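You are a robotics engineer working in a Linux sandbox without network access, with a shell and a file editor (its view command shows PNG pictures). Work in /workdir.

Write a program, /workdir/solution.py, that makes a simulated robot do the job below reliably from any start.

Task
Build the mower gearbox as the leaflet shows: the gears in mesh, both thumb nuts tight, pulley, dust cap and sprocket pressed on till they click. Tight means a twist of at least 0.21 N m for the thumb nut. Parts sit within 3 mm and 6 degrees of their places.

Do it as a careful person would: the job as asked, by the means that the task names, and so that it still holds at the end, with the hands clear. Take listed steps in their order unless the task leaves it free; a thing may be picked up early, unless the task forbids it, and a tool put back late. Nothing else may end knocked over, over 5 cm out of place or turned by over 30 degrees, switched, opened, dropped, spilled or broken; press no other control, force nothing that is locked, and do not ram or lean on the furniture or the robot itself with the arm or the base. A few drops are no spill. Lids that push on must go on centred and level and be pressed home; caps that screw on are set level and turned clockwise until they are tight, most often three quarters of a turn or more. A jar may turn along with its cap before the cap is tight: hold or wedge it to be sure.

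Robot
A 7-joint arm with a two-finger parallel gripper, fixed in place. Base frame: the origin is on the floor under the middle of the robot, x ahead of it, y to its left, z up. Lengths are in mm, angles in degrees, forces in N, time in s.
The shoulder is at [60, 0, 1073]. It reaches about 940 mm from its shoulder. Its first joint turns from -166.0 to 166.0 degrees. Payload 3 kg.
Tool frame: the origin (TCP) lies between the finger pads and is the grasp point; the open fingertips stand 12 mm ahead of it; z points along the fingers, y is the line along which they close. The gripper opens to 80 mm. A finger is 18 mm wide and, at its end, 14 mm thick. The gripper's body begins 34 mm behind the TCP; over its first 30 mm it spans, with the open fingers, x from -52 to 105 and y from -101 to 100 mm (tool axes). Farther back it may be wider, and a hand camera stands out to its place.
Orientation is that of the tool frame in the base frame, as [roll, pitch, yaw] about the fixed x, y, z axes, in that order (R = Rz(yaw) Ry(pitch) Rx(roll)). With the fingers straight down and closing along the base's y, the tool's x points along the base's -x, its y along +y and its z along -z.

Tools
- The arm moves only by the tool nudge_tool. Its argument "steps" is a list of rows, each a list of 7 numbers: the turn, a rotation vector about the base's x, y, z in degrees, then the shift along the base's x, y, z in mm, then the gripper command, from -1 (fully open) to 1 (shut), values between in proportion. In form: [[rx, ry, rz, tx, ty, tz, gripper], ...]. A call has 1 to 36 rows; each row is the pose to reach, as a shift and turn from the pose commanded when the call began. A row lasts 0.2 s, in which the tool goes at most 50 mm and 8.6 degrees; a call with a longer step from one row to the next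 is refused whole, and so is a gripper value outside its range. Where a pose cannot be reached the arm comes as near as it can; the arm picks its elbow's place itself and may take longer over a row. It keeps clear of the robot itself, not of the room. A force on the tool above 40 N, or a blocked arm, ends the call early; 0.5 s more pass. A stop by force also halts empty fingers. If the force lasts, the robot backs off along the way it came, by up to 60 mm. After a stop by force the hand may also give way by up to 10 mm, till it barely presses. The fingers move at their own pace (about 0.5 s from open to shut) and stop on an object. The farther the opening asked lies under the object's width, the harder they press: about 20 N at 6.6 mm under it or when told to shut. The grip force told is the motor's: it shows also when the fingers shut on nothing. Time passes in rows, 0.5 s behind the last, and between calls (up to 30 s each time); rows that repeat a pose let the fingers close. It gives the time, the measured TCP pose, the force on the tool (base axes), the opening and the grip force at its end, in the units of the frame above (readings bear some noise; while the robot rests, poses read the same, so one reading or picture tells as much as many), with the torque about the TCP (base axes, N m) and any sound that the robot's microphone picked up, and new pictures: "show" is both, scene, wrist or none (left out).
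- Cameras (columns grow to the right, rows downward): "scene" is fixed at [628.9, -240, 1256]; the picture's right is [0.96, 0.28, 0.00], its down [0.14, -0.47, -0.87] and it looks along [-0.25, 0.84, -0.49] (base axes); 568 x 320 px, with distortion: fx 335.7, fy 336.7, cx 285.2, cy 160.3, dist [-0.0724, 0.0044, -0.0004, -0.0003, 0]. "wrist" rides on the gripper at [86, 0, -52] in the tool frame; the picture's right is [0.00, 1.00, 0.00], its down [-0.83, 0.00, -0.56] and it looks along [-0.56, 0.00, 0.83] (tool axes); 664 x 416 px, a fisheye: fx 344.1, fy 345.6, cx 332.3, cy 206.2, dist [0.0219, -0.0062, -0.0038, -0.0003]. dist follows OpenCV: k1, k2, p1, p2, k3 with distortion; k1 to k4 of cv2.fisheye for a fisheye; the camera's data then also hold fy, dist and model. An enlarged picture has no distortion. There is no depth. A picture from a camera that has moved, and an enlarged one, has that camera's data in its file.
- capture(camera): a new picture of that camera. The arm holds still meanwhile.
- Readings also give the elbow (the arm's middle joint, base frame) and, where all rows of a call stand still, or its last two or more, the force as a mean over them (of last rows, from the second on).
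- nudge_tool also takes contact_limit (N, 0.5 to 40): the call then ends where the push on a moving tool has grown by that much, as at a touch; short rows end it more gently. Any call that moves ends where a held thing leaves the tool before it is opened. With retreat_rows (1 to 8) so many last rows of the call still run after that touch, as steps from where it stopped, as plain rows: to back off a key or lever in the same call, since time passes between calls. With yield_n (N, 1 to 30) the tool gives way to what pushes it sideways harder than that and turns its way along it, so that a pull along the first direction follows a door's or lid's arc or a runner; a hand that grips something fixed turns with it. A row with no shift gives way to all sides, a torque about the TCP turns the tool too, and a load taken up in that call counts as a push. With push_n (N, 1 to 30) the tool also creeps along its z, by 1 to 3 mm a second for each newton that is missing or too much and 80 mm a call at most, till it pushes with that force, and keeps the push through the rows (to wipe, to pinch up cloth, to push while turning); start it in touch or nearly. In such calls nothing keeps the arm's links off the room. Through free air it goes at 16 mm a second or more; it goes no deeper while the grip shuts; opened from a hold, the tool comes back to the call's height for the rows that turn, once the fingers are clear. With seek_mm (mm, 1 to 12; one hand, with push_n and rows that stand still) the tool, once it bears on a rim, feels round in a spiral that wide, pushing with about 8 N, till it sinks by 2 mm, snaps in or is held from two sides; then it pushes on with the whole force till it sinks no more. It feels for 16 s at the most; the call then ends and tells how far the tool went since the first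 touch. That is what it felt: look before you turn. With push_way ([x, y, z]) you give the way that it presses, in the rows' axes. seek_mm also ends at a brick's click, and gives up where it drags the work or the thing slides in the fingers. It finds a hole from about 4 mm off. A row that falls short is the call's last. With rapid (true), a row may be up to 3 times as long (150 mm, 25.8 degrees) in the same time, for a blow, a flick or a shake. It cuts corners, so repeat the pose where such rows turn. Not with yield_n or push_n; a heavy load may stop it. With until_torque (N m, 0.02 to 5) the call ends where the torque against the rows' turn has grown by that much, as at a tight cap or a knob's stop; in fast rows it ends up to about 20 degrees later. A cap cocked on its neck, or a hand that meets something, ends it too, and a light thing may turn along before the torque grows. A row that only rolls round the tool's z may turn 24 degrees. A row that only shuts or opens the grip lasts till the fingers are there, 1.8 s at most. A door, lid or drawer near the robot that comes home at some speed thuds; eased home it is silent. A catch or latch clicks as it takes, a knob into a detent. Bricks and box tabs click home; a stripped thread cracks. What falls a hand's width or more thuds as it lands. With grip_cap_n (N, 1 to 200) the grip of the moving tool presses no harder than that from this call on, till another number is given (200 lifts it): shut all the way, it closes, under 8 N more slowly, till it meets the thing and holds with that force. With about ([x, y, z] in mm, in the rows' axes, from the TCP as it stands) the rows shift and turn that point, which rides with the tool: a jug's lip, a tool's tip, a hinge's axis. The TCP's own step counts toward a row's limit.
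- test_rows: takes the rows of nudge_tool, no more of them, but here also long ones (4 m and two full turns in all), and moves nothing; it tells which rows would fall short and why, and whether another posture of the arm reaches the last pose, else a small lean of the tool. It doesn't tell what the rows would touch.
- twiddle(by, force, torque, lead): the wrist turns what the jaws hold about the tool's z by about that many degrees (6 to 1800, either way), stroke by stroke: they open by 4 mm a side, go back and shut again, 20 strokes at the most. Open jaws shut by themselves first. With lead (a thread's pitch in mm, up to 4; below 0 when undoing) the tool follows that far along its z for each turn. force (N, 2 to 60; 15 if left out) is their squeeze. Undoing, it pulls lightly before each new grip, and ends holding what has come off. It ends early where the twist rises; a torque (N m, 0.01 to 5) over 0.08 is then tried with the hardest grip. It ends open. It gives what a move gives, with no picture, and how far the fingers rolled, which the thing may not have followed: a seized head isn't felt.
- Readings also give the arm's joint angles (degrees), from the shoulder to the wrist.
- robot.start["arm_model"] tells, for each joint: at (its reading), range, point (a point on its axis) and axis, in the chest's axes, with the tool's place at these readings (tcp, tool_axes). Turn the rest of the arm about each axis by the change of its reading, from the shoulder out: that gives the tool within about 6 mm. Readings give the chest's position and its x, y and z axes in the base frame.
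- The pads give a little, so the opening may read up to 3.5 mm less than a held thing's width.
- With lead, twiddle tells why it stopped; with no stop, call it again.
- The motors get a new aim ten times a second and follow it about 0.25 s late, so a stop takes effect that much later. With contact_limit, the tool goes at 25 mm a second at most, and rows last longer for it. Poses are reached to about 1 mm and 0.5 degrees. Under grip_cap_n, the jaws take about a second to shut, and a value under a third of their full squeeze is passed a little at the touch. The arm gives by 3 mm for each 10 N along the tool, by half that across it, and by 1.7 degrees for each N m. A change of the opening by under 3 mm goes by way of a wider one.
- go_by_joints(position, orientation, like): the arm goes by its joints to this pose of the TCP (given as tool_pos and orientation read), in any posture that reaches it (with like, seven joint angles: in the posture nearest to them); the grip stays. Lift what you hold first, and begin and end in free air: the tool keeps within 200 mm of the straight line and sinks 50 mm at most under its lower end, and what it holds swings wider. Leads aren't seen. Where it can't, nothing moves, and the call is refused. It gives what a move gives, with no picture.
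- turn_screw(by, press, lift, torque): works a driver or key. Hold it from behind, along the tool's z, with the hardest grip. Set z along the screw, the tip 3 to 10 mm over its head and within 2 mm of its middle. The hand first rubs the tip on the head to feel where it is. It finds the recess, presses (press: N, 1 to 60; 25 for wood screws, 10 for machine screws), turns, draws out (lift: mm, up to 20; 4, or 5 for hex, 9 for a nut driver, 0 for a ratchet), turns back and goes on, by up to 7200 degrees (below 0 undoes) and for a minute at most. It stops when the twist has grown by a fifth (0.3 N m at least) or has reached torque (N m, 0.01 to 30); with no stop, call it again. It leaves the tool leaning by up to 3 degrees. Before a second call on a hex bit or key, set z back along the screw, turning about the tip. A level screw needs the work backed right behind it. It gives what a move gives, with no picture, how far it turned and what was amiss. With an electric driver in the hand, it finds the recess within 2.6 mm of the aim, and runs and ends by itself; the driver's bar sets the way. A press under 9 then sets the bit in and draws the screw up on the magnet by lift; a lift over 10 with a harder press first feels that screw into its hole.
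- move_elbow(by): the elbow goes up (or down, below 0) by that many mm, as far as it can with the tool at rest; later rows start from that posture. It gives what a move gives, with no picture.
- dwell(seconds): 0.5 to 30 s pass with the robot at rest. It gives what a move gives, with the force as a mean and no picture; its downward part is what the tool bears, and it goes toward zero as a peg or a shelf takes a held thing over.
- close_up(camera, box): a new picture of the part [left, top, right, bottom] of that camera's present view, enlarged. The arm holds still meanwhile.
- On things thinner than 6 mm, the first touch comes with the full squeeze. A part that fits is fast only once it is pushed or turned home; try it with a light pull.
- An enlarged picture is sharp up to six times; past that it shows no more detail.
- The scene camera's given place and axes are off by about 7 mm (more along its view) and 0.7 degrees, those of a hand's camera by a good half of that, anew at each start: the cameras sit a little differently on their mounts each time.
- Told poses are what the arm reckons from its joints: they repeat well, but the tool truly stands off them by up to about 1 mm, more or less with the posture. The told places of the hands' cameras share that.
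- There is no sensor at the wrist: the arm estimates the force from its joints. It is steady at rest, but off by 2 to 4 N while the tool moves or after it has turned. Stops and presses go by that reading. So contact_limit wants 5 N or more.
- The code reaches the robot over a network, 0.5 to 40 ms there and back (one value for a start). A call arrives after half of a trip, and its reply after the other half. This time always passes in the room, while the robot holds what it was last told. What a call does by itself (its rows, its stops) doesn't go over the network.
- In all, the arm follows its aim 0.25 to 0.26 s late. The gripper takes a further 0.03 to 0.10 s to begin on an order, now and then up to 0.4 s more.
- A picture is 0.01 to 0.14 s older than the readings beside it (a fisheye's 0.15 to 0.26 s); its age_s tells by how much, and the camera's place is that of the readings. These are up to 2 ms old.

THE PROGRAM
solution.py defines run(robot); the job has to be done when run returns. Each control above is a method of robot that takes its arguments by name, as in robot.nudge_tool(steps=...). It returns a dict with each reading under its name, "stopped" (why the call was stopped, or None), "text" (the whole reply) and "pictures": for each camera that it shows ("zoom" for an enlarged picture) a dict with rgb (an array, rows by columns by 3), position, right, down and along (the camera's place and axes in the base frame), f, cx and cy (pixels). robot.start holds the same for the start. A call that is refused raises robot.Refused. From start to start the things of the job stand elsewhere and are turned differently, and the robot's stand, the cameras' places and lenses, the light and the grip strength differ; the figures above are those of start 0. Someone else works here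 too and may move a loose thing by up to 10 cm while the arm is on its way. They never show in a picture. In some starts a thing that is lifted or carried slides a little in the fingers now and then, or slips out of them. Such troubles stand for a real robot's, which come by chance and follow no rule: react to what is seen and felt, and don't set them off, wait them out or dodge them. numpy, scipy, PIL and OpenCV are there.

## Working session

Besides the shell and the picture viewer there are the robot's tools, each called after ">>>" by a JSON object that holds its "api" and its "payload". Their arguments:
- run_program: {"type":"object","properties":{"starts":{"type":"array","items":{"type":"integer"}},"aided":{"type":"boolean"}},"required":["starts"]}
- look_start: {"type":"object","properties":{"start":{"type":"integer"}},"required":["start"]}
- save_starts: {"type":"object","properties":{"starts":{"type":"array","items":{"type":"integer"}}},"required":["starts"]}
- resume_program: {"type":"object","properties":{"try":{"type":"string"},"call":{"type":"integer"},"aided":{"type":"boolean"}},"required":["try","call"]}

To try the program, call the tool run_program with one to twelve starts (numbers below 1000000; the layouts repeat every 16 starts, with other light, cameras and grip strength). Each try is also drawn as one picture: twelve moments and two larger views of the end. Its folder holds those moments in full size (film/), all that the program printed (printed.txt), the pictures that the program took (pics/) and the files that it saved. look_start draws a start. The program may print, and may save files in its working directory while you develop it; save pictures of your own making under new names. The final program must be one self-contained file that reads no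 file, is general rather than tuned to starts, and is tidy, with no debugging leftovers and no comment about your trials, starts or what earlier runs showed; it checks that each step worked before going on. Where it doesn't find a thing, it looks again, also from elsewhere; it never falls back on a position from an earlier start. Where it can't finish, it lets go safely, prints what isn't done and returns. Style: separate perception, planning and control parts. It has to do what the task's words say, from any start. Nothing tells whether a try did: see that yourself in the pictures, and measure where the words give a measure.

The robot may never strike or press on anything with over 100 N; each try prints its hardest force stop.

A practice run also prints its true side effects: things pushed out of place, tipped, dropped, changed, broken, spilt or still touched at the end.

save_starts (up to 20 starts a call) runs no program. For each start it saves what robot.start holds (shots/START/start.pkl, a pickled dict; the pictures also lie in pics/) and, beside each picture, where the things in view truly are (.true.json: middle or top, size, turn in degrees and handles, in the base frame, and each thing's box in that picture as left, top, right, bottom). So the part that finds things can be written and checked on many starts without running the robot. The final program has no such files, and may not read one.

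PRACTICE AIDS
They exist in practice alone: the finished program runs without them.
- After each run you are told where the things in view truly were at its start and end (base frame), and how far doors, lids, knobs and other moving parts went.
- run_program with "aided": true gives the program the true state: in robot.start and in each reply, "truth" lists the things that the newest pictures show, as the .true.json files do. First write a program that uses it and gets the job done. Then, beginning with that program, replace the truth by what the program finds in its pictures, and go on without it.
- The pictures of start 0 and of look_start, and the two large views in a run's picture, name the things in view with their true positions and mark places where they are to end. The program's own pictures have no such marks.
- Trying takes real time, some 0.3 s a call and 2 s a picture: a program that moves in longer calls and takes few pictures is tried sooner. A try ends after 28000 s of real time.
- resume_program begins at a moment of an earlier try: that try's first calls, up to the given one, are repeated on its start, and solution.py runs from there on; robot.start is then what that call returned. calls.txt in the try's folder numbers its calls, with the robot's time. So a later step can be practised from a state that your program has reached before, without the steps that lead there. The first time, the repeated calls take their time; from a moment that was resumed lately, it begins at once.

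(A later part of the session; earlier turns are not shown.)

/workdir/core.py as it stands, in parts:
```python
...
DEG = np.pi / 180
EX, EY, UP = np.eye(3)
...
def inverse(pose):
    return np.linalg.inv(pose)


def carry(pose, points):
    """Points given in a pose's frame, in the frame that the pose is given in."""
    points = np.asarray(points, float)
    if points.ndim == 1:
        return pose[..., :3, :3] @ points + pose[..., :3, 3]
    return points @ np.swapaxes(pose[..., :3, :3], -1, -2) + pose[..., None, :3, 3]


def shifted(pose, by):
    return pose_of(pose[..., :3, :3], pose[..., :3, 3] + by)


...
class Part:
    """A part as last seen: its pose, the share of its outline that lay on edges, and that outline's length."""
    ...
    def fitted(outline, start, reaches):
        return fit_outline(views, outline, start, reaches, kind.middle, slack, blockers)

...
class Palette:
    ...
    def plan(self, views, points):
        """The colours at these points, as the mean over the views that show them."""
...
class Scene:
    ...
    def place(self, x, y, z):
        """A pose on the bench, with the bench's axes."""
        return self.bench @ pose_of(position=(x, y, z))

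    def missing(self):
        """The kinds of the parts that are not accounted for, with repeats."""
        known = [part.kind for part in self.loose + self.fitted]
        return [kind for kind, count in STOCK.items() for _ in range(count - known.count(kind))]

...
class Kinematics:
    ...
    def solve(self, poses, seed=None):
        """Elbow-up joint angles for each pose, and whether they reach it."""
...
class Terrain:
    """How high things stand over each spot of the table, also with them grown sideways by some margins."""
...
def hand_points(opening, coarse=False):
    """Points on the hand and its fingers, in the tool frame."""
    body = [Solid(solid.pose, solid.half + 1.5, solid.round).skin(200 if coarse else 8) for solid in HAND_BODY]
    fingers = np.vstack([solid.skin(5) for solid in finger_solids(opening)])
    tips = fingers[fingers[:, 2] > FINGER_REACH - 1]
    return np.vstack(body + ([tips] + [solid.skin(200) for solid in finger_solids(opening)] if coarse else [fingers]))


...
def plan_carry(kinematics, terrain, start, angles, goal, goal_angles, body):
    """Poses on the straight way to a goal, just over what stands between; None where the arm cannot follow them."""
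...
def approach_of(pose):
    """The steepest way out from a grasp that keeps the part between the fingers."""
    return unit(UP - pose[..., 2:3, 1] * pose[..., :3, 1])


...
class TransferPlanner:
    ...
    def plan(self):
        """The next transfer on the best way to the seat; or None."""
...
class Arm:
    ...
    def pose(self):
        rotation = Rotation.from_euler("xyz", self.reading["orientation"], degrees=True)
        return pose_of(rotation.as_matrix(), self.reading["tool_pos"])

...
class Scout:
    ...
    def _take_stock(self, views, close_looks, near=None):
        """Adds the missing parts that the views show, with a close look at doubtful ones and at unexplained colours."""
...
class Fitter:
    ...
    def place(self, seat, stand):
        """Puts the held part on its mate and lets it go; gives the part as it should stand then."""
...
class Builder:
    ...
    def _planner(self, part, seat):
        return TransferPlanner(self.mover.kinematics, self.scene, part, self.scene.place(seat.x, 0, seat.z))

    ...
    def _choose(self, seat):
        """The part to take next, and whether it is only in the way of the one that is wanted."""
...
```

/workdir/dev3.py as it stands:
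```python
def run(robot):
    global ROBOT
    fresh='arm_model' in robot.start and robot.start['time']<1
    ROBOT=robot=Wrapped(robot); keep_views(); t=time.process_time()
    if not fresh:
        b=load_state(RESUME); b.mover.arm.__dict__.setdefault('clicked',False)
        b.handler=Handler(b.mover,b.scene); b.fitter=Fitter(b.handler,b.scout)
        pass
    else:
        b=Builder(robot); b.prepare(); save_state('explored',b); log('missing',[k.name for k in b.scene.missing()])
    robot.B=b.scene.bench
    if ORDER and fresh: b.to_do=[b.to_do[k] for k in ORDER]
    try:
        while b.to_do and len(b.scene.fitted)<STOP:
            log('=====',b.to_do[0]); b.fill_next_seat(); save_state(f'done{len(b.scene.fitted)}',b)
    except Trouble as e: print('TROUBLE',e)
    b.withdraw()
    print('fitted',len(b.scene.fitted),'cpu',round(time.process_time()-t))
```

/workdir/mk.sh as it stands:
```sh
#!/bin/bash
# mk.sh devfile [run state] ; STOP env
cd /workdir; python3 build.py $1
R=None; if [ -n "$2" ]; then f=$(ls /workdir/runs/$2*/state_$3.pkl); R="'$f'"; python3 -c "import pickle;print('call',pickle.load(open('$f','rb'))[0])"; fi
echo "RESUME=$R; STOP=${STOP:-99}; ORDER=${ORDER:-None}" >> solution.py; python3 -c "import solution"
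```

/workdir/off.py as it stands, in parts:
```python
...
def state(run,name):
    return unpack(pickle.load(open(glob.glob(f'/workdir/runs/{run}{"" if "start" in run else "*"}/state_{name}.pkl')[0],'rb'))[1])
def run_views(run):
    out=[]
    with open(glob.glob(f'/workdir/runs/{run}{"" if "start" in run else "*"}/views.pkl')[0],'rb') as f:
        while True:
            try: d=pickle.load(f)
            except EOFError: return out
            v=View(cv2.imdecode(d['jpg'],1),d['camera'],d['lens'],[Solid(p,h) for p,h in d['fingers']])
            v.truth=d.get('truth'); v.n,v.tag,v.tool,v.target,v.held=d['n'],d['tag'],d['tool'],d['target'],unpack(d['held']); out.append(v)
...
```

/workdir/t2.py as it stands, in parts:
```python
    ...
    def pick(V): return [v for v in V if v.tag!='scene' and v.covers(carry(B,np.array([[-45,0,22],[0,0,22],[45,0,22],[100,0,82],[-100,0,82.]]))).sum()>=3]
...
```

```bash
cd /workdir && cat src/c3_parts.py src/c4_survey.py src/c5_scene.py src/d0_order.py; cat t20.py; cat stats.py; cat devlib.py
```

```text
@dataclass(eq=False)
class Part:
    """A part as last seen: its pose, the share of its outline that lay on edges, and that outline's length."""

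    kind: Kind
    pose: np.ndarray
    support: float = 1.0
    length: float = 0.0

    @property
    def axis(self):
        return self.pose[:3, 2]

    @property
    def middle(self):
        return carry(self.pose, self.kind.middle)

    @property
    def tilt(self):
        return angle_between(self.axis, UP)

    @property
    def solids(self):
        return [solid.moved(self.pose) for solid in self.kind.solids]

    @property
    def evidence(self):
        return (self.support - 0.3) * np.sqrt(self.length)

    @property
    def plausible(self):
        return self.length > min(5 * self.kind.size, 220) and self.support > 0.2 + 2.8 / np.sqrt(self.length)

    def distance(self, points):
        return self.kind.distance(carry(inverse(self.pose), points))

    def overlaps(self, solids):
        core = carry(self.pose, np.vstack([self.kind.skin, self.kind.middle]))
        return any(solid.distance(core).min() < -4 for solid in solids)


def axes_round(step, most=np.pi):
    """Directions about `step` apart, up to the angle `most` from the vertical."""
    rings = [(tilt, max(1, round(2 * np.pi * np.sin(tilt) / step)))
             for tilt in np.linspace(0, most, round(most / step) + 1)]
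    return np.vstack([level(np.arange(n) * 2 * np.pi / n) * np.sin(tilt) + UP * np.cos(tilt) for tilt, n in rings])


def fit_part(views, kind, pose, reach=2.0, slack=(20, 20, 20, 0.5, 0.5, 0.5), blockers=()):
    """The part whose outline lies best on the edges, from a pose that is off by about `reach`."""
    def fitted(outline, start, reaches):
        return fit_outline(views, outline, start, reaches, kind.middle, slack, blockers)

    pose = fitted(kind.rough, pose, (reach * 1.5, reach, reach))
    if kind.gears:
        phases = pose @ pose_of(turn(np.outer(np.arange(10) * kind.period / 10, UP)))
        shifts = shift_grid(min(2.5, slack[0]), 0.8, (-1.5, 0, 1.5))
        phases, merit = search_outline(views, kind.fine, phases, shifts, carry(pose, kind.middle), kind.size, 0.9)
        pose = phases[merit.argmax()]
    pose = fitted(kind.fine, pose, (1.5, 1.2, 0.9, 0.7))
    return Part(kind, pose, *edge_support(views, kind.fine, pose, blockers))


def find_part(views, kind, near, spread, floors, blockers=(), axes=None):
    """The likeliest part of this kind within `spread` of a place, with its lowest point at one of the `floors`."""
    grain, floor = min(0.5 + kind.size / 36, 2.5), np.mean(floors)
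    if not kind.round:
        axes = np.tile(UP, (60, 1))
    elif axes is None:
        axes = axes_round(min(4 * grain / kind.size, 15 * DEG), np.pi / 2 if kind.ends_alike else np.pi)
    middles = np.c_[np.tile(near[:2], (len(axes), 1)), floor + kind.depth(axes)]
    poses = kind.posed(middles, axes)
    if not kind.round:
        poses = poses @ pose_of(turn(np.outer(np.arange(60) * 3 * DEG, UP)))
    poses, merit = search_outline(views, kind.rough, poses, shift_grid(spread, grain, floors - floor),
                                  middles.mean(0), kind.size, grain)
    found, least = [], max(0.85 * merit.max(), 0.13)
    while len(found) < 3 and merit.max() > least:
        best = merit.argmax()
        found.append(fit_part(views, kind, poses[best], 1.6 * grain, blockers=blockers))
        merit[angle_between(axes, axes[best]) < 20 * DEG] = -1
    return max(found, key=lambda part: part.evidence, default=None)


def find_held(view, held, tool):
    """The part in the fingers, with its pose in the tool frame: it may have slid and turned between the pads."""
    kind, pose = held.kind, tool @ held.pose
    middle = carry(pose, kind.middle)
    poses = np.array([turned(pose, angle * DEG * tool[:3, 1], tool[:3, 3]) for angle in range(-36, 37, 4)])
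    poses, merit = search_outline([view], kind.rough, poses, np.outer(np.arange(-16, 8, 0.7), UP), middle, kind.size + 12,
                                  0.4 + kind.size / 50)
    kept, slid = (fit_part([view], kind, start, 1.6, (0.15, 0.5, 2, 0.03, 0.05, 0.5)) for start in (pose, poses[merit.argmax()]))
    seen = slid if slid.support > kept.support + 0.04 else kept
    return replace(seen, pose=inverse(tool) @ seen.pose)


def find_on_mate(views, part, seat, travel, blockers):
    """The part as it stands upright over a seat, up to `travel` above it."""
    kind = part.kind
    upright = pose_of(turn(swing(part.axis, UP)) @ part.pose[:3, :3], seat[:3, 3])
    poses = shifted(upright, np.arange(0, travel + 1, 1.5)[:, None] * UP)
    poses, merit = search_outline(views, kind.rough, poses, shift_grid(0.8, 0.8), carry(poses[len(poses) // 2], kind.middle),
                                  kind.size + travel / 2, 0.5 + kind.size / 50)
    home, higher = (fit_part(views, kind, pose, 1.5, (0.5, 0.5, 1.5, 0.03, 0.03, 0.5), blockers)
                    for pose in (upright, poses[merit.argmax()]))
    return higher if higher.support > home.support + 0.04 else home


def find_mate(view, outline, pose, blockers):
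    """How far sideways the thing that a part goes on stands from where it was expected; zero where it is not clear."""
    seen = fit_outline([view], outline, pose, (4, 3, 2, 1.2, 0.8), np.zeros(3), (3, 3, 0.4, 1e-4, 1e-4, 1e-4), blockers)
    support, length = edge_support([view], outline, seen, blockers)
    offset = (seen - pose)[:3, 3] * (1, 1, 0)
    return offset if support > 0.5 and length > 25 and np.linalg.norm(offset) < 5 else np.zeros(3)


def plan_grid(x, y, pitch, z=0.0):
    """Points of a level grid, in rows along x."""
    xs, ys = np.meshgrid(np.arange(x[0], x[1] + 1, pitch), np.arange(y[0], y[1] + 1, pitch))
    return np.stack([xs, ys, np.full(xs.shape, z)], -1).astype(float)


def placed_grid(pose, grid):
    return grid @ pose[:3, :3].T + pose[:3, 3]


class Palette:
    """Tells colours apart on a scale that runs from the table's hue to the board's, whatever the cast."""

    COLOURS = ("brass", "yellow", "red", "grey", "green", "paper")

    def __init__(self, views, bench):
        def hue_at(x, z):
            points = carry(bench, np.vstack([plan_grid(x, (-190, 90), 8, z).reshape(-1, 3) * (side, 1, 1)
                                             for side in (-1, 1)]))
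            return np.median(np.vstack([view.tones(view.project(points), 1.5)[view.shows(points)]
                                        for view in views]), axis=0)[1:]

        self.table = hue_at((380, 460), TABLE_Z)
        span = hue_at((160, 340), 0) - self.table
        self.scale = np.array([span, (-span[1], span[0])]) / (span @ span)

    def shares(self, view, points):
        """How much the picture shows each of the colours at these points."""
        hue = view.tones(view.project(points), 1.5)[..., 1:]
        warm, purple = np.moveaxis((hue - self.table) @ self.scale.T, -1, 0)
        tinted = ramp(purple, 0.07, 0.17) * ramp(-purple, -1.0, -0.8)
        return np.stack([ramp(warm, 1.3, 1.6) * ramp(-abs(purple + 0.1), -0.7, -0.5),
                         ramp(warm, 1.6, 2.0) * ramp(-purple, 0.6, 0.9),
                         ramp(purple, 1.0, 1.4),
                         tinted * ramp(-warm, -0.5, -0.25),
                         ramp(-purple, 0.3, 0.6) * ramp(-warm, -1.2, -0.9),
                         tinted], -1)

    def plan(self, views, points):
        """The colours at these points, as the mean over the views that show them."""
        total, count = np.zeros(points.shape[:-1] + (len(self.COLOURS),)), np.zeros(points.shape[:-1])
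        for view in views:
            seen = view.covers(points)
            seen[seen] = view.shows(points[seen])
            if seen.any():
                total[seen] += self.shares(view, points[seen])
                count += seen
        return dict(zip(self.COLOURS, np.moveaxis(total / np.maximum(count, 1)[..., None], -1, 0)))

    def likeness(self, views, part):
        """The share of the part's surface that shows in the part's own colour."""
        points = carry(part.pose, (part.kind.skin[::3] - part.kind.middle) * 0.85 + part.kind.middle)
        return self.plan(views, points)[part.kind.colour].mean()


def find_leaflet(views, bench, palette):
    """The pose of the middle of the leaflet's foot, or None where it does not stand by the board."""
    pitch, half = 4.0, 240
    grid = plan_grid((-700, 700), (-100, 560), pitch, TABLE_Z)
    paper = palette.plan(views, placed_grid(bench, grid))["paper"] * (grid[..., 1] > 110)
    best, found = 0.25, None
    for heading in np.arange(-30, 31) * DEG:
        x, y, _ = np.moveaxis(plan_grid((-half, half), (-half, half), pitch) @ turn(heading * UP), -1, 0)
        inside = (abs(x) < LEAFLET_WIDTH / 2) & (y > 0) & (y < 28)
        before = (abs(x) < LEAFLET_WIDTH / 2 + 24) & (abs(y) < 28) & ~inside
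        pattern = inside / inside.sum() - before / before.sum()
        _, value, _, (column, row) = cv2.minMaxLoc(cv2.matchTemplate(np.float32(paper), np.float32(pattern), cv2.TM_CCORR))
        if value > best:
            best, found = value, bench @ pose_of(turn(heading * UP), grid[row, column] + (half, half, 0))
    return found


def belt_end(views, bench, palette):
    """The sign of x at the end of the base that bears the yellow label."""
    grid = plan_grid((-100, 100), (-40, 40), 2.0, 8)
    colours = palette.plan(views, placed_grid(bench, grid))
    return 1.0 if ((colours["yellow"] + colours["brass"]) * grid[..., 0] * (abs(grid[..., 1]) > 22)).sum() > 0 else -1.0


def colour_spots(views, scene, palette):
    """The places where missing parts may lie, strongest first, each as (colour, place)."""
    pitch = 3.0
    grid = plan_grid(*WORK_AREA, pitch)
    points = placed_grid(scene.bench, grid)
    points[..., 2] = scene.floor_under(points) + 12
    shares = palette.plan(views, points)
    shares["grey"] *= ramp(grid[..., 1], TABLE_EDGE_Y - 9, TABLE_EDGE_Y + 9)
    weights = np.where(points[..., 2] > scene.bench[2, 3] + 19, 0.5, 1)
    spots = []
    for colour in sorted({kind.colour for kind in scene.missing()}):
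        explained = np.min([solid.distance(points - 6 * UP) for solid in scene.known_things(colour)], axis=0) < 9
        blur = {"yellow": 14, "green": 40}.get(colour, 7) / pitch
        density = ndimage.gaussian_filter(shares[colour] * weights * ~explained, blur)
        peaks = (density == ndimage.maximum_filter(density, 9)) & (density > 0.12)
        spots += [(value, colour, place) for value, place in zip(density[peaks], points[peaks])]
    return [spot[1:] for spot in sorted(spots, key=lambda spot: -spot[0])]


def best_views(views, place, radius, count=3):
    """A few views that show a place whole, sharply and from different sides."""
    corners = place + radius * np.vstack([np.eye(3), -np.eye(3)[:2]])
    rated = [(view.shows(corners).mean() ** 3 / view.grain_at(place), view) for view in views if view.covers(place)]
    chosen = []
    while rated and len(chosen) < count:
        rated.sort(key=lambda pair: pair[0] * min(
            [angle_between(pair[1].eye - place, view.eye - place) for view in chosen] + [0.6]))
        chosen.append(rated.pop()[1])
    return chosen


def recognise(views, scene, palette, kinds, near, axes=None):
    """The part, of one of these kinds, that best explains what the views show near a place; or None."""
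    floors, screens = scene.floors_at(near), scene.screens(near)
    found = [find_part(views, kind, near, 6 + 0.6 * kind.size, floors, screens, axes) for kind in kinds]
    found = [part for part in found if part and part.plausible
             and not part.overlaps(screens) and palette.likeness(views, part) > 0.2]
    return max(found, key=lambda part: part.evidence, default=None)


def find_loose_parts(views, scene, palette, spots):
    """The missing parts that the views show at these spots."""
    wanted, found = scene.missing(), []
    for axes, allowance in ((np.array([UP, -UP]), 40), (None, 14)):
        for colour, place in spots:
            sure = [part for part in found if part.support > 0.6]
            kinds = [kind for kind in STOCK
                     if kind.colour == colour and sum(part.kind is kind for part in sure) < wanted.count(kind)]
            explained = any(part.kind.colour == colour and part.distance(place) < 8 for part in sure + scene.loose)
            some = best_views(views, place, 90 if BRIDGE in kinds else 30) if kinds and allowance and not explained else []
            if len(some) > 1:
                allowance -= 1
                part = recognise(some, scene, palette, kinds, place, axes)
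                found = best_of(found + [part] * bool(part), wanted, scene.loose)
    return found


def best_of(parts, wanted, known):
    """The best attested of these parts that do not overlap and are not more than are wanted."""
    kept = []
    for part in sorted(parts, key=lambda part: -part.evidence):
        spare = sum(other.kind is part.kind for other in kept) < wanted.count(part.kind)
        if spare and not any(part.overlaps(other.solids) or other.overlaps(part.solids) for other in kept + known
                             if np.linalg.norm(part.middle - other.middle) < part.kind.size + other.kind.size):
            kept.append(part)
    return kept


@dataclass
class Scene:
    """What is known of the work place: the bench frame, the leaflet, and the loose and the fitted parts."""

    bench: np.ndarray
    leaflet: np.ndarray = None
    loose: list = field(default_factory=list)
    fitted: list = field(default_factory=list)

    def place(self, x, y, z):
        """A pose on the bench, with the bench's axes."""
        return self.bench @ pose_of(position=(x, y, z))

    def missing(self):
        """The kinds of the parts that are not accounted for, with repeats."""
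        known = [part.kind for part in self.loose + self.fitted]
        return [kind for kind, count in STOCK.items() for _ in range(count - known.count(kind))]

    def floor_under(self, points):
        """How high the table, the fixtures and the fitted parts stand at these places."""
        above = points * (1, 1, 0) + 2000 * UP
        heights = np.full(points.shape[:-1], self.bench[2, 3] + TABLE_Z)
        for solid in [solid.moved(self.bench) for solid in FIXTURES] + [s for part in self.fitted for s in part.solids]:
            enter, leave = solid.crossing(above, -UP)
            heights = np.where(enter < leave, np.maximum(heights, 2000 - enter), heights)
        return heights

    def floors_at(self, place):
        """The heights at which the lowest point of a loose part may lie near a place."""
        levels = self.floor_under(place + shift_grid(30, 5))
        steps = np.arange(levels.min() - 2, levels.max() + 3, 2.0)
        gaps = levels - steps[:, None]
        return steps[((gaps > -3) & (gaps < 15)).mean(1) > 0.03]

    def grounded(self, part):
        """The pose of a part that was seen a little over or under what it lies on, set right."""
        points = carry(part.pose, part.kind.skin)
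        gap = (points[:, 2] - self.floor_under(points)).min()
        return shifted(part.pose, -gap * UP) if abs(gap) < 2 else part.pose

    def known_things(self, colour):
        """The solids that account for this colour."""
        base = {"green": BASE_SOLIDS[:2], "grey": BASE_SOLIDS[2:]}.get(colour, [])
        solids = [solid.moved(self.bench) for solid in base + FENCES]
        solids += [solid for part in self.fitted + self.loose if part.kind.colour == colour for solid in part.solids]
        return solids if self.leaflet is None else solids + [LEAFLET.moved(self.leaflet)]

    def blockers(self, without=None):
        """The base, the leaflet and all that is fitted."""
        solids = [solid.moved(self.bench) for solid in BASE_SOLIDS]
        solids += [solid for part in self.fitted if part is not without for solid in part.solids]
        return solids if self.leaflet is None else solids + [LEAFLET.moved(self.leaflet)]

    def screens(self, place, without=None):
        """All that may hide something at this place."""
        near = [part for part in self.loose if part is not without and part.distance(place) < 110]
        return self.blockers(without) + [solid for part in near for solid in part.solids] + [BOARD.moved(self.bench)]

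    def obstacles(self, without=None):
        solids = [solid.moved(self.bench) for solid in FIXTURES + FENCES] + [ROBOT_COLUMN] + self.blockers(without)
        return solids + [solid for part in self.loose if part is not without for solid in part.solids]

# =============================================================================
# Planning
# =============================================================================

SEATED = 3.0        # a part that is seen this near its seat is home


@dataclass(eq=False)
class Seat:
    """Where a part belongs: its foot's x and z in the bench frame, and the z at which it first meets its mate."""

    kind: Kind
    x: float
    z: float
    entry: float

    def __str__(self):
        return f"{self.kind.name} at {self.x:+.0f} mm along the base, {self.z:.0f} mm over the board"

    def mate(self, scene):
        """The outline and the pose of what the part goes on."""
        if self.kind in SHAFTS:
            return BUSH.fine, scene.place(self.x, 0, self.entry - BUSH.height)
        if self.entry == BASE_TOP:
            return BORE, scene.place(self.x, 0, BASE_TOP)
        return STUD if self.entry == STUD_TOP else SHAFT_END, scene.place(self.x, 0, self.entry)

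    def gap_of(self, scene, part):
        """How far over the seat a part stands on its mate; infinite where it stands elsewhere or askew."""
        pose = inverse(scene.place(self.x, 0, self.z)) @ part.pose
        if part.kind.ends_alike and pose[2, 2] < 0:
            pose = part.kind.posed(carry(pose, part.kind.middle), -pose[:3, 2])
        askew = angle_between(pose[:3, 2], UP) > 6 * DEG or (not part.kind.round and abs(pose[1, 0]) > 0.03)
        on_mate = np.linalg.norm(pose[:2, 3]) < 4 and -4 < pose[2, 3] < self.entry - self.z + 2
        return pose[2, 3] if on_mate and not askew else np.inf


def leaflet_order(belt_side):
    """The seats in the order of the leaflet's steps."""
    bores = [belt_side * x for x in BORE_XS[::-1]]
    return [*(Seat(BUSH, x, 12, BASE_TOP) for x in bores),
            *(Seat(kind, x, 14, 30) for kind, x in zip((PINION, DOUBLE, LARGE), bores)),
            *(Seat(PILLAR, x, BASE_TOP, STUD_TOP) for x in STUD_XS),
            Seat(BRIDGE, 0, 62, SHAFT_TOP),
            *(Seat(BUSH, x, 62, SHAFT_TOP) for x in bores),
            *(Seat(NUT, x, 72, STUD_TOP) for x in STUD_XS),
            *(Seat(kind, x, 82, SHAFT_TOP) for kind, x in zip((PULLEY, CAP, SPROCKET), bores))]


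def meshing_turn(part, neighbours):
    """The least turn about the vertical that puts an upright shaft's teeth between those of its neighbour."""
    for other in neighbours:
        if abs(np.linalg.norm((other.pose - part.pose)[:2, 3]) - BORE_XS[2]) < 8:
            for own, mate in itertools.product(part.kind.gears, other.kind.gears):
                if abs(own.z[0] - mate.z[0]) < 5:
                    toward = heading_of((part.pose - other.pose)[:3, 3])
                    lead = wrapped(heading_of(other.pose[:3, 0]) + mate.phase - toward, mate.period)
                    wanted = toward + np.pi - lead * mate.teeth / own.teeth + own.period / 2
                    return wrapped(wanted - own.phase - heading_of(part.pose[:3, 0]), own.period)
    return 0.0


def stood_on(tool, held, foot, axis=UP):
    """The pose nearest to `tool` in which the held part has its foot at a place and its axis that way."""
    part = tool @ held.pose
    return shifted(turned(tool, swing(part[:3, 2], axis), part[:3, 3]), foot - part[:3, 3])


def seating_pose(scene, seat, tool, held):
    """The tool's pose with the held part on its seat: the bridge along the base, a gear in mesh."""
    foot = scene.place(seat.x, 0, seat.z)[:3, 3]
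    goal = stood_on(tool, held, foot)
    part = replace(held, pose=goal @ held.pose)
    if seat.kind is BRIDGE:
        return turned(goal, UP * wrapped(heading_of(scene.bench[:3, 0]) - heading_of(part.pose[:3, 0]), np.pi), foot)
    return turned(goal, UP * meshing_turn(part, scene.fitted), foot)
from off import *
import sys
print({k.name:len(grasps_of(k)) for k in STOCK})
def chain(b,p,seat):
    S=b.scene; out=[]
    for k in range(5):
        t=time.time(); r=TransferPlanner(b.mover.kinematics,S,p,S.place(seat.x,0,seat.z)).plan()
        if r is None: out.append(f'NONE {time.time()-t:.0f}s'); break
        out.append(f'[L{r.grasp.lean/DEG:.0f} w{r.grasp.width} g{r.grasp.cost:.1f} c{r.pick.cost:.1f}+{r.place.cost:.1f} dq{abs(r.pick.angles-r.place.angles).max()/DEG:.0f} {time.time()-t:.0f}s]')
        if not r.resting: break
        out.append(f'{carry(inverse(S.bench),r.resting.middle).round()[:2]} t{r.resting.tilt/DEG:.0f}'); S.loose.remove(p); p=r.resting; S.loose.append(p)
    S.loose.remove(p)
    return ' '.join(out)
for a in sys.argv[1:]:
    run,st=a.split(':'); b=state(run,st); S=b.scene; S.bench=shifted(S.bench,UP)
    for p in S.loose: p.pose=S.grounded(p)
    for p in list(S.loose):
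        if p.tilt>10*DEG and not (p.kind.ends_alike and p.tilt>170*DEG):
            seat=[s for s in b.to_do if s.kind is p.kind][0]
            print(run,p.kind.name[:6],carry(inverse(S.bench),p.middle).round(),round(p.tilt/DEG),chain(b,p,seat),flush=True)
from off import *
import sys,re,collections
def nums(l): return [float(x) for x in re.findall(r'-?\d+\.?\d*(?:e-?\d+)?',l)]
tot=collections.defaultdict(list)
for d in sorted(sum([glob.glob(f'/workdir/runs/{a}*') for a in sys.argv[1:]],[])):
    run=d.split('/')[-1]
    if not os.path.exists(d+'/state_explored.pkl'): continue
    b=unpack(pickle.load(open(d+'/state_explored.pkl','rb'))[1]); T=true_bench(int(run.split('start')[1])); e=b.scene.bench[:3,3]-T[:3,3]
    L=open(d+'/log.txt').read().split('\n'); H=[];M=[];S=[];G=[];kind=None; first=0; lastgap=None
    for l in L:
        if l.startswith('====='): kind=l.split()[1]+('2' if '62 mm' in l and 'bush' in l else '')
        if l.startswith('held'): H.append(nums(l)[:3]); tot[kind,'held'].append(nums(l)[:7]); first=1
        if l.startswith('mate') and np.any(nums(l)): M.append(nums(l)[:2])
        if l.startswith('gap'):
            lastgap=nums(l)[0]
            if first: tot[kind,'gap'].append(lastgap); first=0
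        if l.startswith('seated'):
            tot[kind,'seated'].append(nums(l)[:5])
            if kind!='thumb': S.append(nums(l)[:3]); G.append(lastgap)
    print(run,'bench err',e.round(1),'held',np.median(H,0),'mate',np.median(M,0),'seated',np.median(S,0),'gap',np.median(G))
for k,v in tot.items():
    v=np.array(v)
    if k[1]=='gap': print(k,' '.join(f'{x:.0f}' for x in v))
    elif k[1]=='held': print(k,'max dev',abs(v[:,:3]).max(0),'tilt',abs(v[:,3:6]).max(0),'min support',v[:,6].min())
    else: print(k,'z',np.percentile(v[:,2],(0,50,100)),'min support',v[:,4].min())

import pickle,time,io,os
KINDS={k.name:k for k in list(STOCK)+[BRIDGE]}
def pack(o):
    """plain-data form of an object graph"""
    seen={}
    def go(o):
        if isinstance(o,Kind): return ('@kind',o.name)
        if o is globals().get('ROBOT',pack): return ('@robot',)
        if isinstance(o,(list,tuple)): return ('@'+type(o).__name__,[go(x) for x in o])
        if isinstance(o,dict): return ('@dict',[(go(k),go(v)) for k,v in o.items() if k!='pictures'])
        if type(o).__name__ in globals() and hasattr(o,'__dict__') and isinstance(globals()[type(o).__name__],type):
            if id(o) in seen: return ('@ref',id(o))
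            seen[id(o)]=1
            return ('@obj',id(o),type(o).__name__,{k:go(v) for k,v in o.__dict__.items()})
        return o
    return go(o)
def unpack(d):
    seen={}
    def go(d):
        if not isinstance(d,tuple): return d
        if d[0]=='@kind': return KINDS[d[1]]
        if d[0]=='@robot': return globals().get('ROBOT')
        if d[0]=='@list': return [go(x) for x in d[1]]
        if d[0]=='@tuple': return tuple(go(x) for x in d[1])
        if d[0]=='@dict': return {go(k):go(v) for k,v in d[1]}
        if d[0]=='@ref': return seen[d[1]]
        o=seen[d[1]]=object.__new__(globals()[d[2]]); o.__dict__.update({k:go(v) for k,v in d[3].items()}); return o
    return go(d)
class Wrapped:
    """counts and logs the robot's calls"""
    def __init__(self,robot,n=0): self.r=robot; self.start=robot.start; self.Refused=robot.Refused; self.n=n; self.B=np.eye(4); self.truth=None
    def __getattr__(self,name):
        def call(**k):
            r=getattr(self.r,name)(**k); self.n+=1
            if r.get('truth') is not None and name=='close_up': self.truth=r['truth']
            if name not in('close_up','dwell','capture'):
                o={a:b for a,b in k.items() if a not in('steps','position','orientation','like','push_way')}
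                st=k.get('steps'); 
                B=self.B; p=carry(inverse(B),r['tool_pos'])
                extra=r['text'] if (r['stopped'] or name=='twiddle' or 'push_n' in k or 'heard' in r['text'] or 'short' in r['text']) else ''
                extra=' | '.join(l for l in extra.split('\n') if not l.startswith(('time','tool_pos','orientation','ft_force','moment','grip_','joint angles','elbow','chest','joints allow')))+(' KEY=%r'%r.get('heard') if 'heard' in r['text'] else '')+(' STOPPED=%r'%r['stopped'] if name=='twiddle' else '')
                log(f"#{self.n} {r['time']:.0f}s {name[:6]}{'' if st is None else len(st)} {o or ''} p={p.round(1)} F={(B[:3,:3].T@r['ft_force']).round(1)} w={r['grip_width']} {extra}")
            return r
        return call
def log(*a):
    with open('log.txt','a') as f: print(*a,file=f)
def keep_views():
    old=Mover.snap
    def snap(self,*a):
        import inspect
        v=old(self,*a); tag='/'.join(f.function for f in inspect.stack()[1:5])
        with open('views.pkl','ab') as f: pickle.dump(dict(n=ROBOT.n,tag=tag,jpg=cv2.imencode('.png',v.rgb)[1],camera=v.camera,lens=v.lens,fingers=[(s.pose,s.half) for s in v.fingers],tool=self.arm.pose,target=a[0],held=pack(self.held),truth=ROBOT.truth),f)
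        return v
    Mover.snap=snap
def save_state(name,obj):
    pickle.dump((ROBOT.n,pack(obj)),open(f'state_{name}.pkl','wb')); log(f'== state {name} after call {ROBOT.n}')
def load_state(path):
    n,d=pickle.load(open(path,'rb')); ROBOT.n=n; return unpack(d)
np.set_printoptions(suppress=True,precision=2,linewidth=200)
```

```bash
cd /workdir && export OMP_NUM_THREADS=1 OPENBLAS_NUM_THREADS=1 && ./mk.sh dev3.py && cat off.py | head -60; ls runs/020_start10 runs/020_start8 runs/020_start5; cat t11.py
```

```text
from core import *
import pickle,json,time,glob
exec(open('/workdir/devlib.py').read())
np.set_printoptions(suppress=True,precision=2,linewidth=200)
def undist(p):
    K=np.array([[p['f'],0,p['cx']],[0,p['fy'],p['cy']],[0,0,1]]); h,w=p['rgb'].shape[:2]; p=dict(p)
    if p['model']=='fisheye':
        N=np.array([[220,0,332],[0,220,208],[0,0,1.]]); m=cv2.fisheye.initUndistortRectifyMap(K,p['dist'],np.eye(3),N,(w,h),cv2.CV_32FC1)
    else:
        N=K.copy(); N[1,1]=N[0,0]; m=cv2.initUndistortRectifyMap(K,p['dist'],np.eye(3),N,(w,h),cv2.CV_32FC1)
    p.update(rgb=cv2.remap(p['rgb'],*m,cv2.INTER_LINEAR),f=N[0,0],cx=N[0,2],cy=N[1,2]); return View.of(p)
def true_bench(s):
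    th=[t for c in ('scene','wrist') for t in json.load(open(f'/workdir/shots/{s%16}/pics/000_{c}.true.json'))['things']]
    b=[t for t in th if t['name']=='bridge plate'][0]; R=turn(UP*b['yaw']*DEG); o=np.array(b['centre'])+150*R[:,1]; o[2]=754
    return pose_of(R,o)

def load(s):
    d=sorted(glob.glob(f'/workdir/runs/01[0-9]_start{s}/truth.pkl'))[0][:-9]; log=[]
    with open(d+'log.pkl','rb') as f:
        while True:
            try: tag,tgt,pose,z=pickle.load(f)
            except EOFError: break
            z['rgb']=cv2.imdecode(z['rgb'],1); log.append((tag,tgt,pose,z))
    return log,pickle.load(open(d+'truth.pkl','rb'))
def sheet(ims,cols,size,out):
    ims=[cv2.resize(i[:,:,::-1],(size,size*i.shape[0]//i.shape[1]),interpolation=cv2.INTER_AREA) for i in ims]
    while len(ims)%cols: ims.append(ims[0]*0)
    cv2.imwrite(out,np.vstack([np.hstack(ims[i:i+cols]) for i in range(0,len(ims),cols)]))
def views_of(log,H=np.eye(4)):
    out=[]
    for tag,tgt,pose,z in log:
        v=View.of(z,[s.moved(pose) for s in finger_solids(80)] if tag!='scene' else [])
        if tag!='scene': v.camera=v.camera@H
        v.tag=tag; v.tgt=tgt; out.append(v)
    return out
def overlay(view,items,crop=None,size=664,col=(255,0,255)):
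    """items: (outline,pose); crop=(centre,radius)"""
    im=view.rgb; A=np.eye(3)[:2]*size/im.shape[1]
    if crop is not None:
        c=view.project(crop[0]); r=crop[1]/view.grain_at(crop[0]); k=size/2/r; A=np.array([[k,0,size/2-k*c[0]],[0,k,size/2-k*c[1]]])
    im=cv2.warpAffine(im,A,(size,size),flags=cv2.INTER_CUBIC)
    for o,p in items:
        pts,al,s=o.seen_from(carry(inverse(p),view.eye)[None]); u=view.project(carry(p,pts[0][s[0]]))@A[:,:2].T+A[:,2]
        for x in u: cv2.circle(im,(int(x[0]*16),int(x[1]*16)),14,col,-1,cv2.LINE_AA,4)
    return im
STARTS=[1,2,3,7,8,10,12,13]
KIND={'bridge plate':BRIDGE,'flanged bush':BUSH,'pillar':PILLAR,'thumb nut':NUT,'dust cap':CAP,'belt pulley':PULLEY,'drive sprocket':SPROCKET,'pinion shaft':PINION,'double gear shaft':DOUBLE,'large gear shaft':LARGE}
def softened(v,s): return cv2.GaussianBlur(v.rgb,(0,0),s)
def survey(run):
    d=pickle.load(open(glob.glob(f'/workdir/runs/{run}*/survey.pkl')[0],'rb'))
    V=[View(cv2.imdecode(r,1),c,l,[Solid(p,h) for p,h in f]) for r,c,l,f in d['views']]
    return V,d['bench'],d['mount']
def truth_of(s):
    th={}
    for c in ('scene','wrist'):
        for t in json.load(open(f'/workdir/shots/{s%16}/pics/000_{c}.true.json'))['things']: th[(t['name'],tuple(t['centre']))]=t
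    return list(th.values())
def state(run,name):
    return unpack(pickle.load(open(glob.glob(f'/workdir/runs/{run}{"" if "start" in run else "*"}/state_{name}.pkl')[0],'rb'))[1])
def run_views(run):
runs/020_start10:
calls.txt
film
film.png
log.txt
pics
printed.txt
solution.py
state_done1.pkl
state_done10.pkl
state_done11.pkl
state_done2.pkl
state_done3.pkl
state_done4.pkl
state_done5.pkl
state_done6.pkl
state_done7.pkl
state_done8.pkl
state_done9.pkl
state_explored.pkl
views.pkl

runs/020_start5:
calls.txt
film
film.png
log.txt
pics
printed.txt
solution.py
state_done1.pkl
state_done10.pkl
state_done11.pkl
state_done2.pkl
state_done3.pkl
state_done4.pkl
state_done5.pkl
state_done6.pkl
state_done7.pkl
state_done8.pkl
state_done9.pkl
state_explored.pkl
views.pkl

runs/020_start8:
calls.txt
film
film.png
log.txt
pics
printed.txt
solution.py
state_done1.pkl
state_done2.pkl
state_done3.pkl
state_done4.pkl
state_done5.pkl
state_done6.pkl
state_done7.pkl
state_done8.pkl
state_done9.pkl
state_explored.pkl
views.pkl
from off import *
import sys
cal=pickle.load(open('v/cal.pkl','rb'))
for s in sys.argv[1:]:
    if s=='012_start8': V,B,H=survey(s); s=8; T=truth_of(s)
    elif '_' in s:
        b=state(s,'explored'); b=b[1] if isinstance(b,tuple) else b; B=b.scene.bench; H=b.mover.mount
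        V=[v for v in run_views(s) if '_sweep' in v.tag][:15]; s=int(s.split('start')[1]); T=truth_of(s)
    else:
        s=int(s); log,T=load(s); T=T['truth']; H,B=cal[s]; V=[v for v in views_of(log,H) if v.tag in('grid','cal')]
    t=time.time()
    pal=Palette(V,B); S=Scene(B,find_leaflet(V,B,pal)); t1=time.time()
    sp=colour_spots(V,S,pal,{k.colour for k in STOCK}); S.loose=P=find_loose_parts(V,S,pal,sp)
    pickle.dump(pack(S),open(f'v/scene{s}.pkl','wb'))
    print(s,'spots',len(sp),'found',len(P),round(time.time()-t1),'s min',[(p.kind.name[:4],round(float(p.support),2),round(p.length)) for p in sorted(P,key=lambda p:p.support)[:3]],flush=True)
    for th in T:
        if th['name'] not in KIND: continue
        k=KIND[th['name']]; c=[p for p in P if p.kind is k]; p=min(c,key=lambda p:np.linalg.norm(p.middle-th['centre']),default=None)
        if p is None: print('   MISSING',k.name,carry(inverse(B),th['centre']),th['tilt']); continue
        e=np.linalg.norm(p.middle-th['centre']); te=p.tilt/DEG; te=min(te,180-te) if k.ends_alike else te
        if e>8 or abs(te-th['tilt'])>14: print('   BAD',k.name,carry(inverse(B),th['centre']),round(e),round(te),th['tilt'],round(p.support,2))
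```

```bash
cd /workdir && export OMP_NUM_THREADS=1 OPENBLAS_NUM_THREADS=1 && python3 -m pyflakes core.py 2>&1 | head; cat > t22.py <<'E'
from off import *
import sys
s=sys.argv[1]
b=state(s,'explored'); S=b.scene; S.bench=shifted(S.bench,UP)
V=[v for v in run_views(s) if '_sweep' in v.tag][:15]
old=S.loose; S.loose=[]
sc=b.scout; sc.near_views=lambda *a:(print('near',carry(inverse(S.bench),a[0]).round()) or [])
sc.locate=lambda p:print('locate',p.kind.name)
t=time.time(); sc._take_stock(V,8); print(len(S.loose),[k.name for k in S.missing()],time.time()-t)
K=b.mover.kinematics
for seat in b.to_do:
    ps=[p for p in S.loose if p.kind is seat.kind]
    if not ps: continue
    t=time.time(); p,aside=b._choose(seat); r=b._planner(p,seat).plan()
    S.loose.remove(p)
    held=Part(p.kind,inverse(r.grasp.pose)); body=np.vstack([hand_points(round(r.grasp.width)),carry(held.pose,held.kind.skin)])
    h=max(carry(p.pose,p.kind.skin)[:,2].max()-r.pick.pose[2,3],0)+35
    st=shifted(r.pick.pose,h*approach_of(r.pick.pose)); g=shifted(r.place.pose,UP*(30 if r.resting else seat.entry-seat.z+12+0.8*min(p.kind.radius,25)))
    a0=K.solve(st[None],r.pick.angles)[0][0]; a1=K.solve(g[None],r.place.angles)[0][0]
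    path=plan_carry(K,Terrain(S),st,a0,g,a1,body)
    print(seat.kind.name,round(p.tilt/DEG),bool(r.resting),path and (len(path),round(max(q[2,3] for q in path)-754)),(abs(a1-a0).max()/DEG).round(),round(time.time()-t),flush=True)
    S.fitted.append(Part(p.kind,S.place(seat.x,0,seat.z)))
E
timeout 500 python3 t22.py 020_start10
```

```text
python3.13: No module named pyflakes
locate pinion shaft
locate bush
locate sprocket
locate thumb nut
locate thumb nut
locate bush
locate large gear shaft
locate bush
17 [] 28.510605335235596
bush 4 False (15, 81) 80.0 9
bush 5 False (19, 69) 28.0 6
bush 3 False (12, 69) 60.0 4
pinion shaft 1 False (12, 116) 54.0 28
double gear shaft 0 False (22, 173) 45.0 25
large gear shaft 59 True (30, 154) 70.0 37
pillar 0 False (24, 141) 36.0 14
pillar 0 False (17, 131) 65.0 5
bridge plate 1 False (12, 144) 31.0 3
bush 4 False (18, 145) 51.0 3
bush 86 True (18, 59) 99.0 10
bush 179 True (19, 81) 64.0 56
thumb nut 1 False (28, 129) 45.0 10
thumb nut 2 False (17, 122) 24.0 6
pulley 15 True (20, 76) 79.0 22
dust cap 1 False (13, 133) 21.0 4
sprocket 1 False (15, 146) 35.0 6
```

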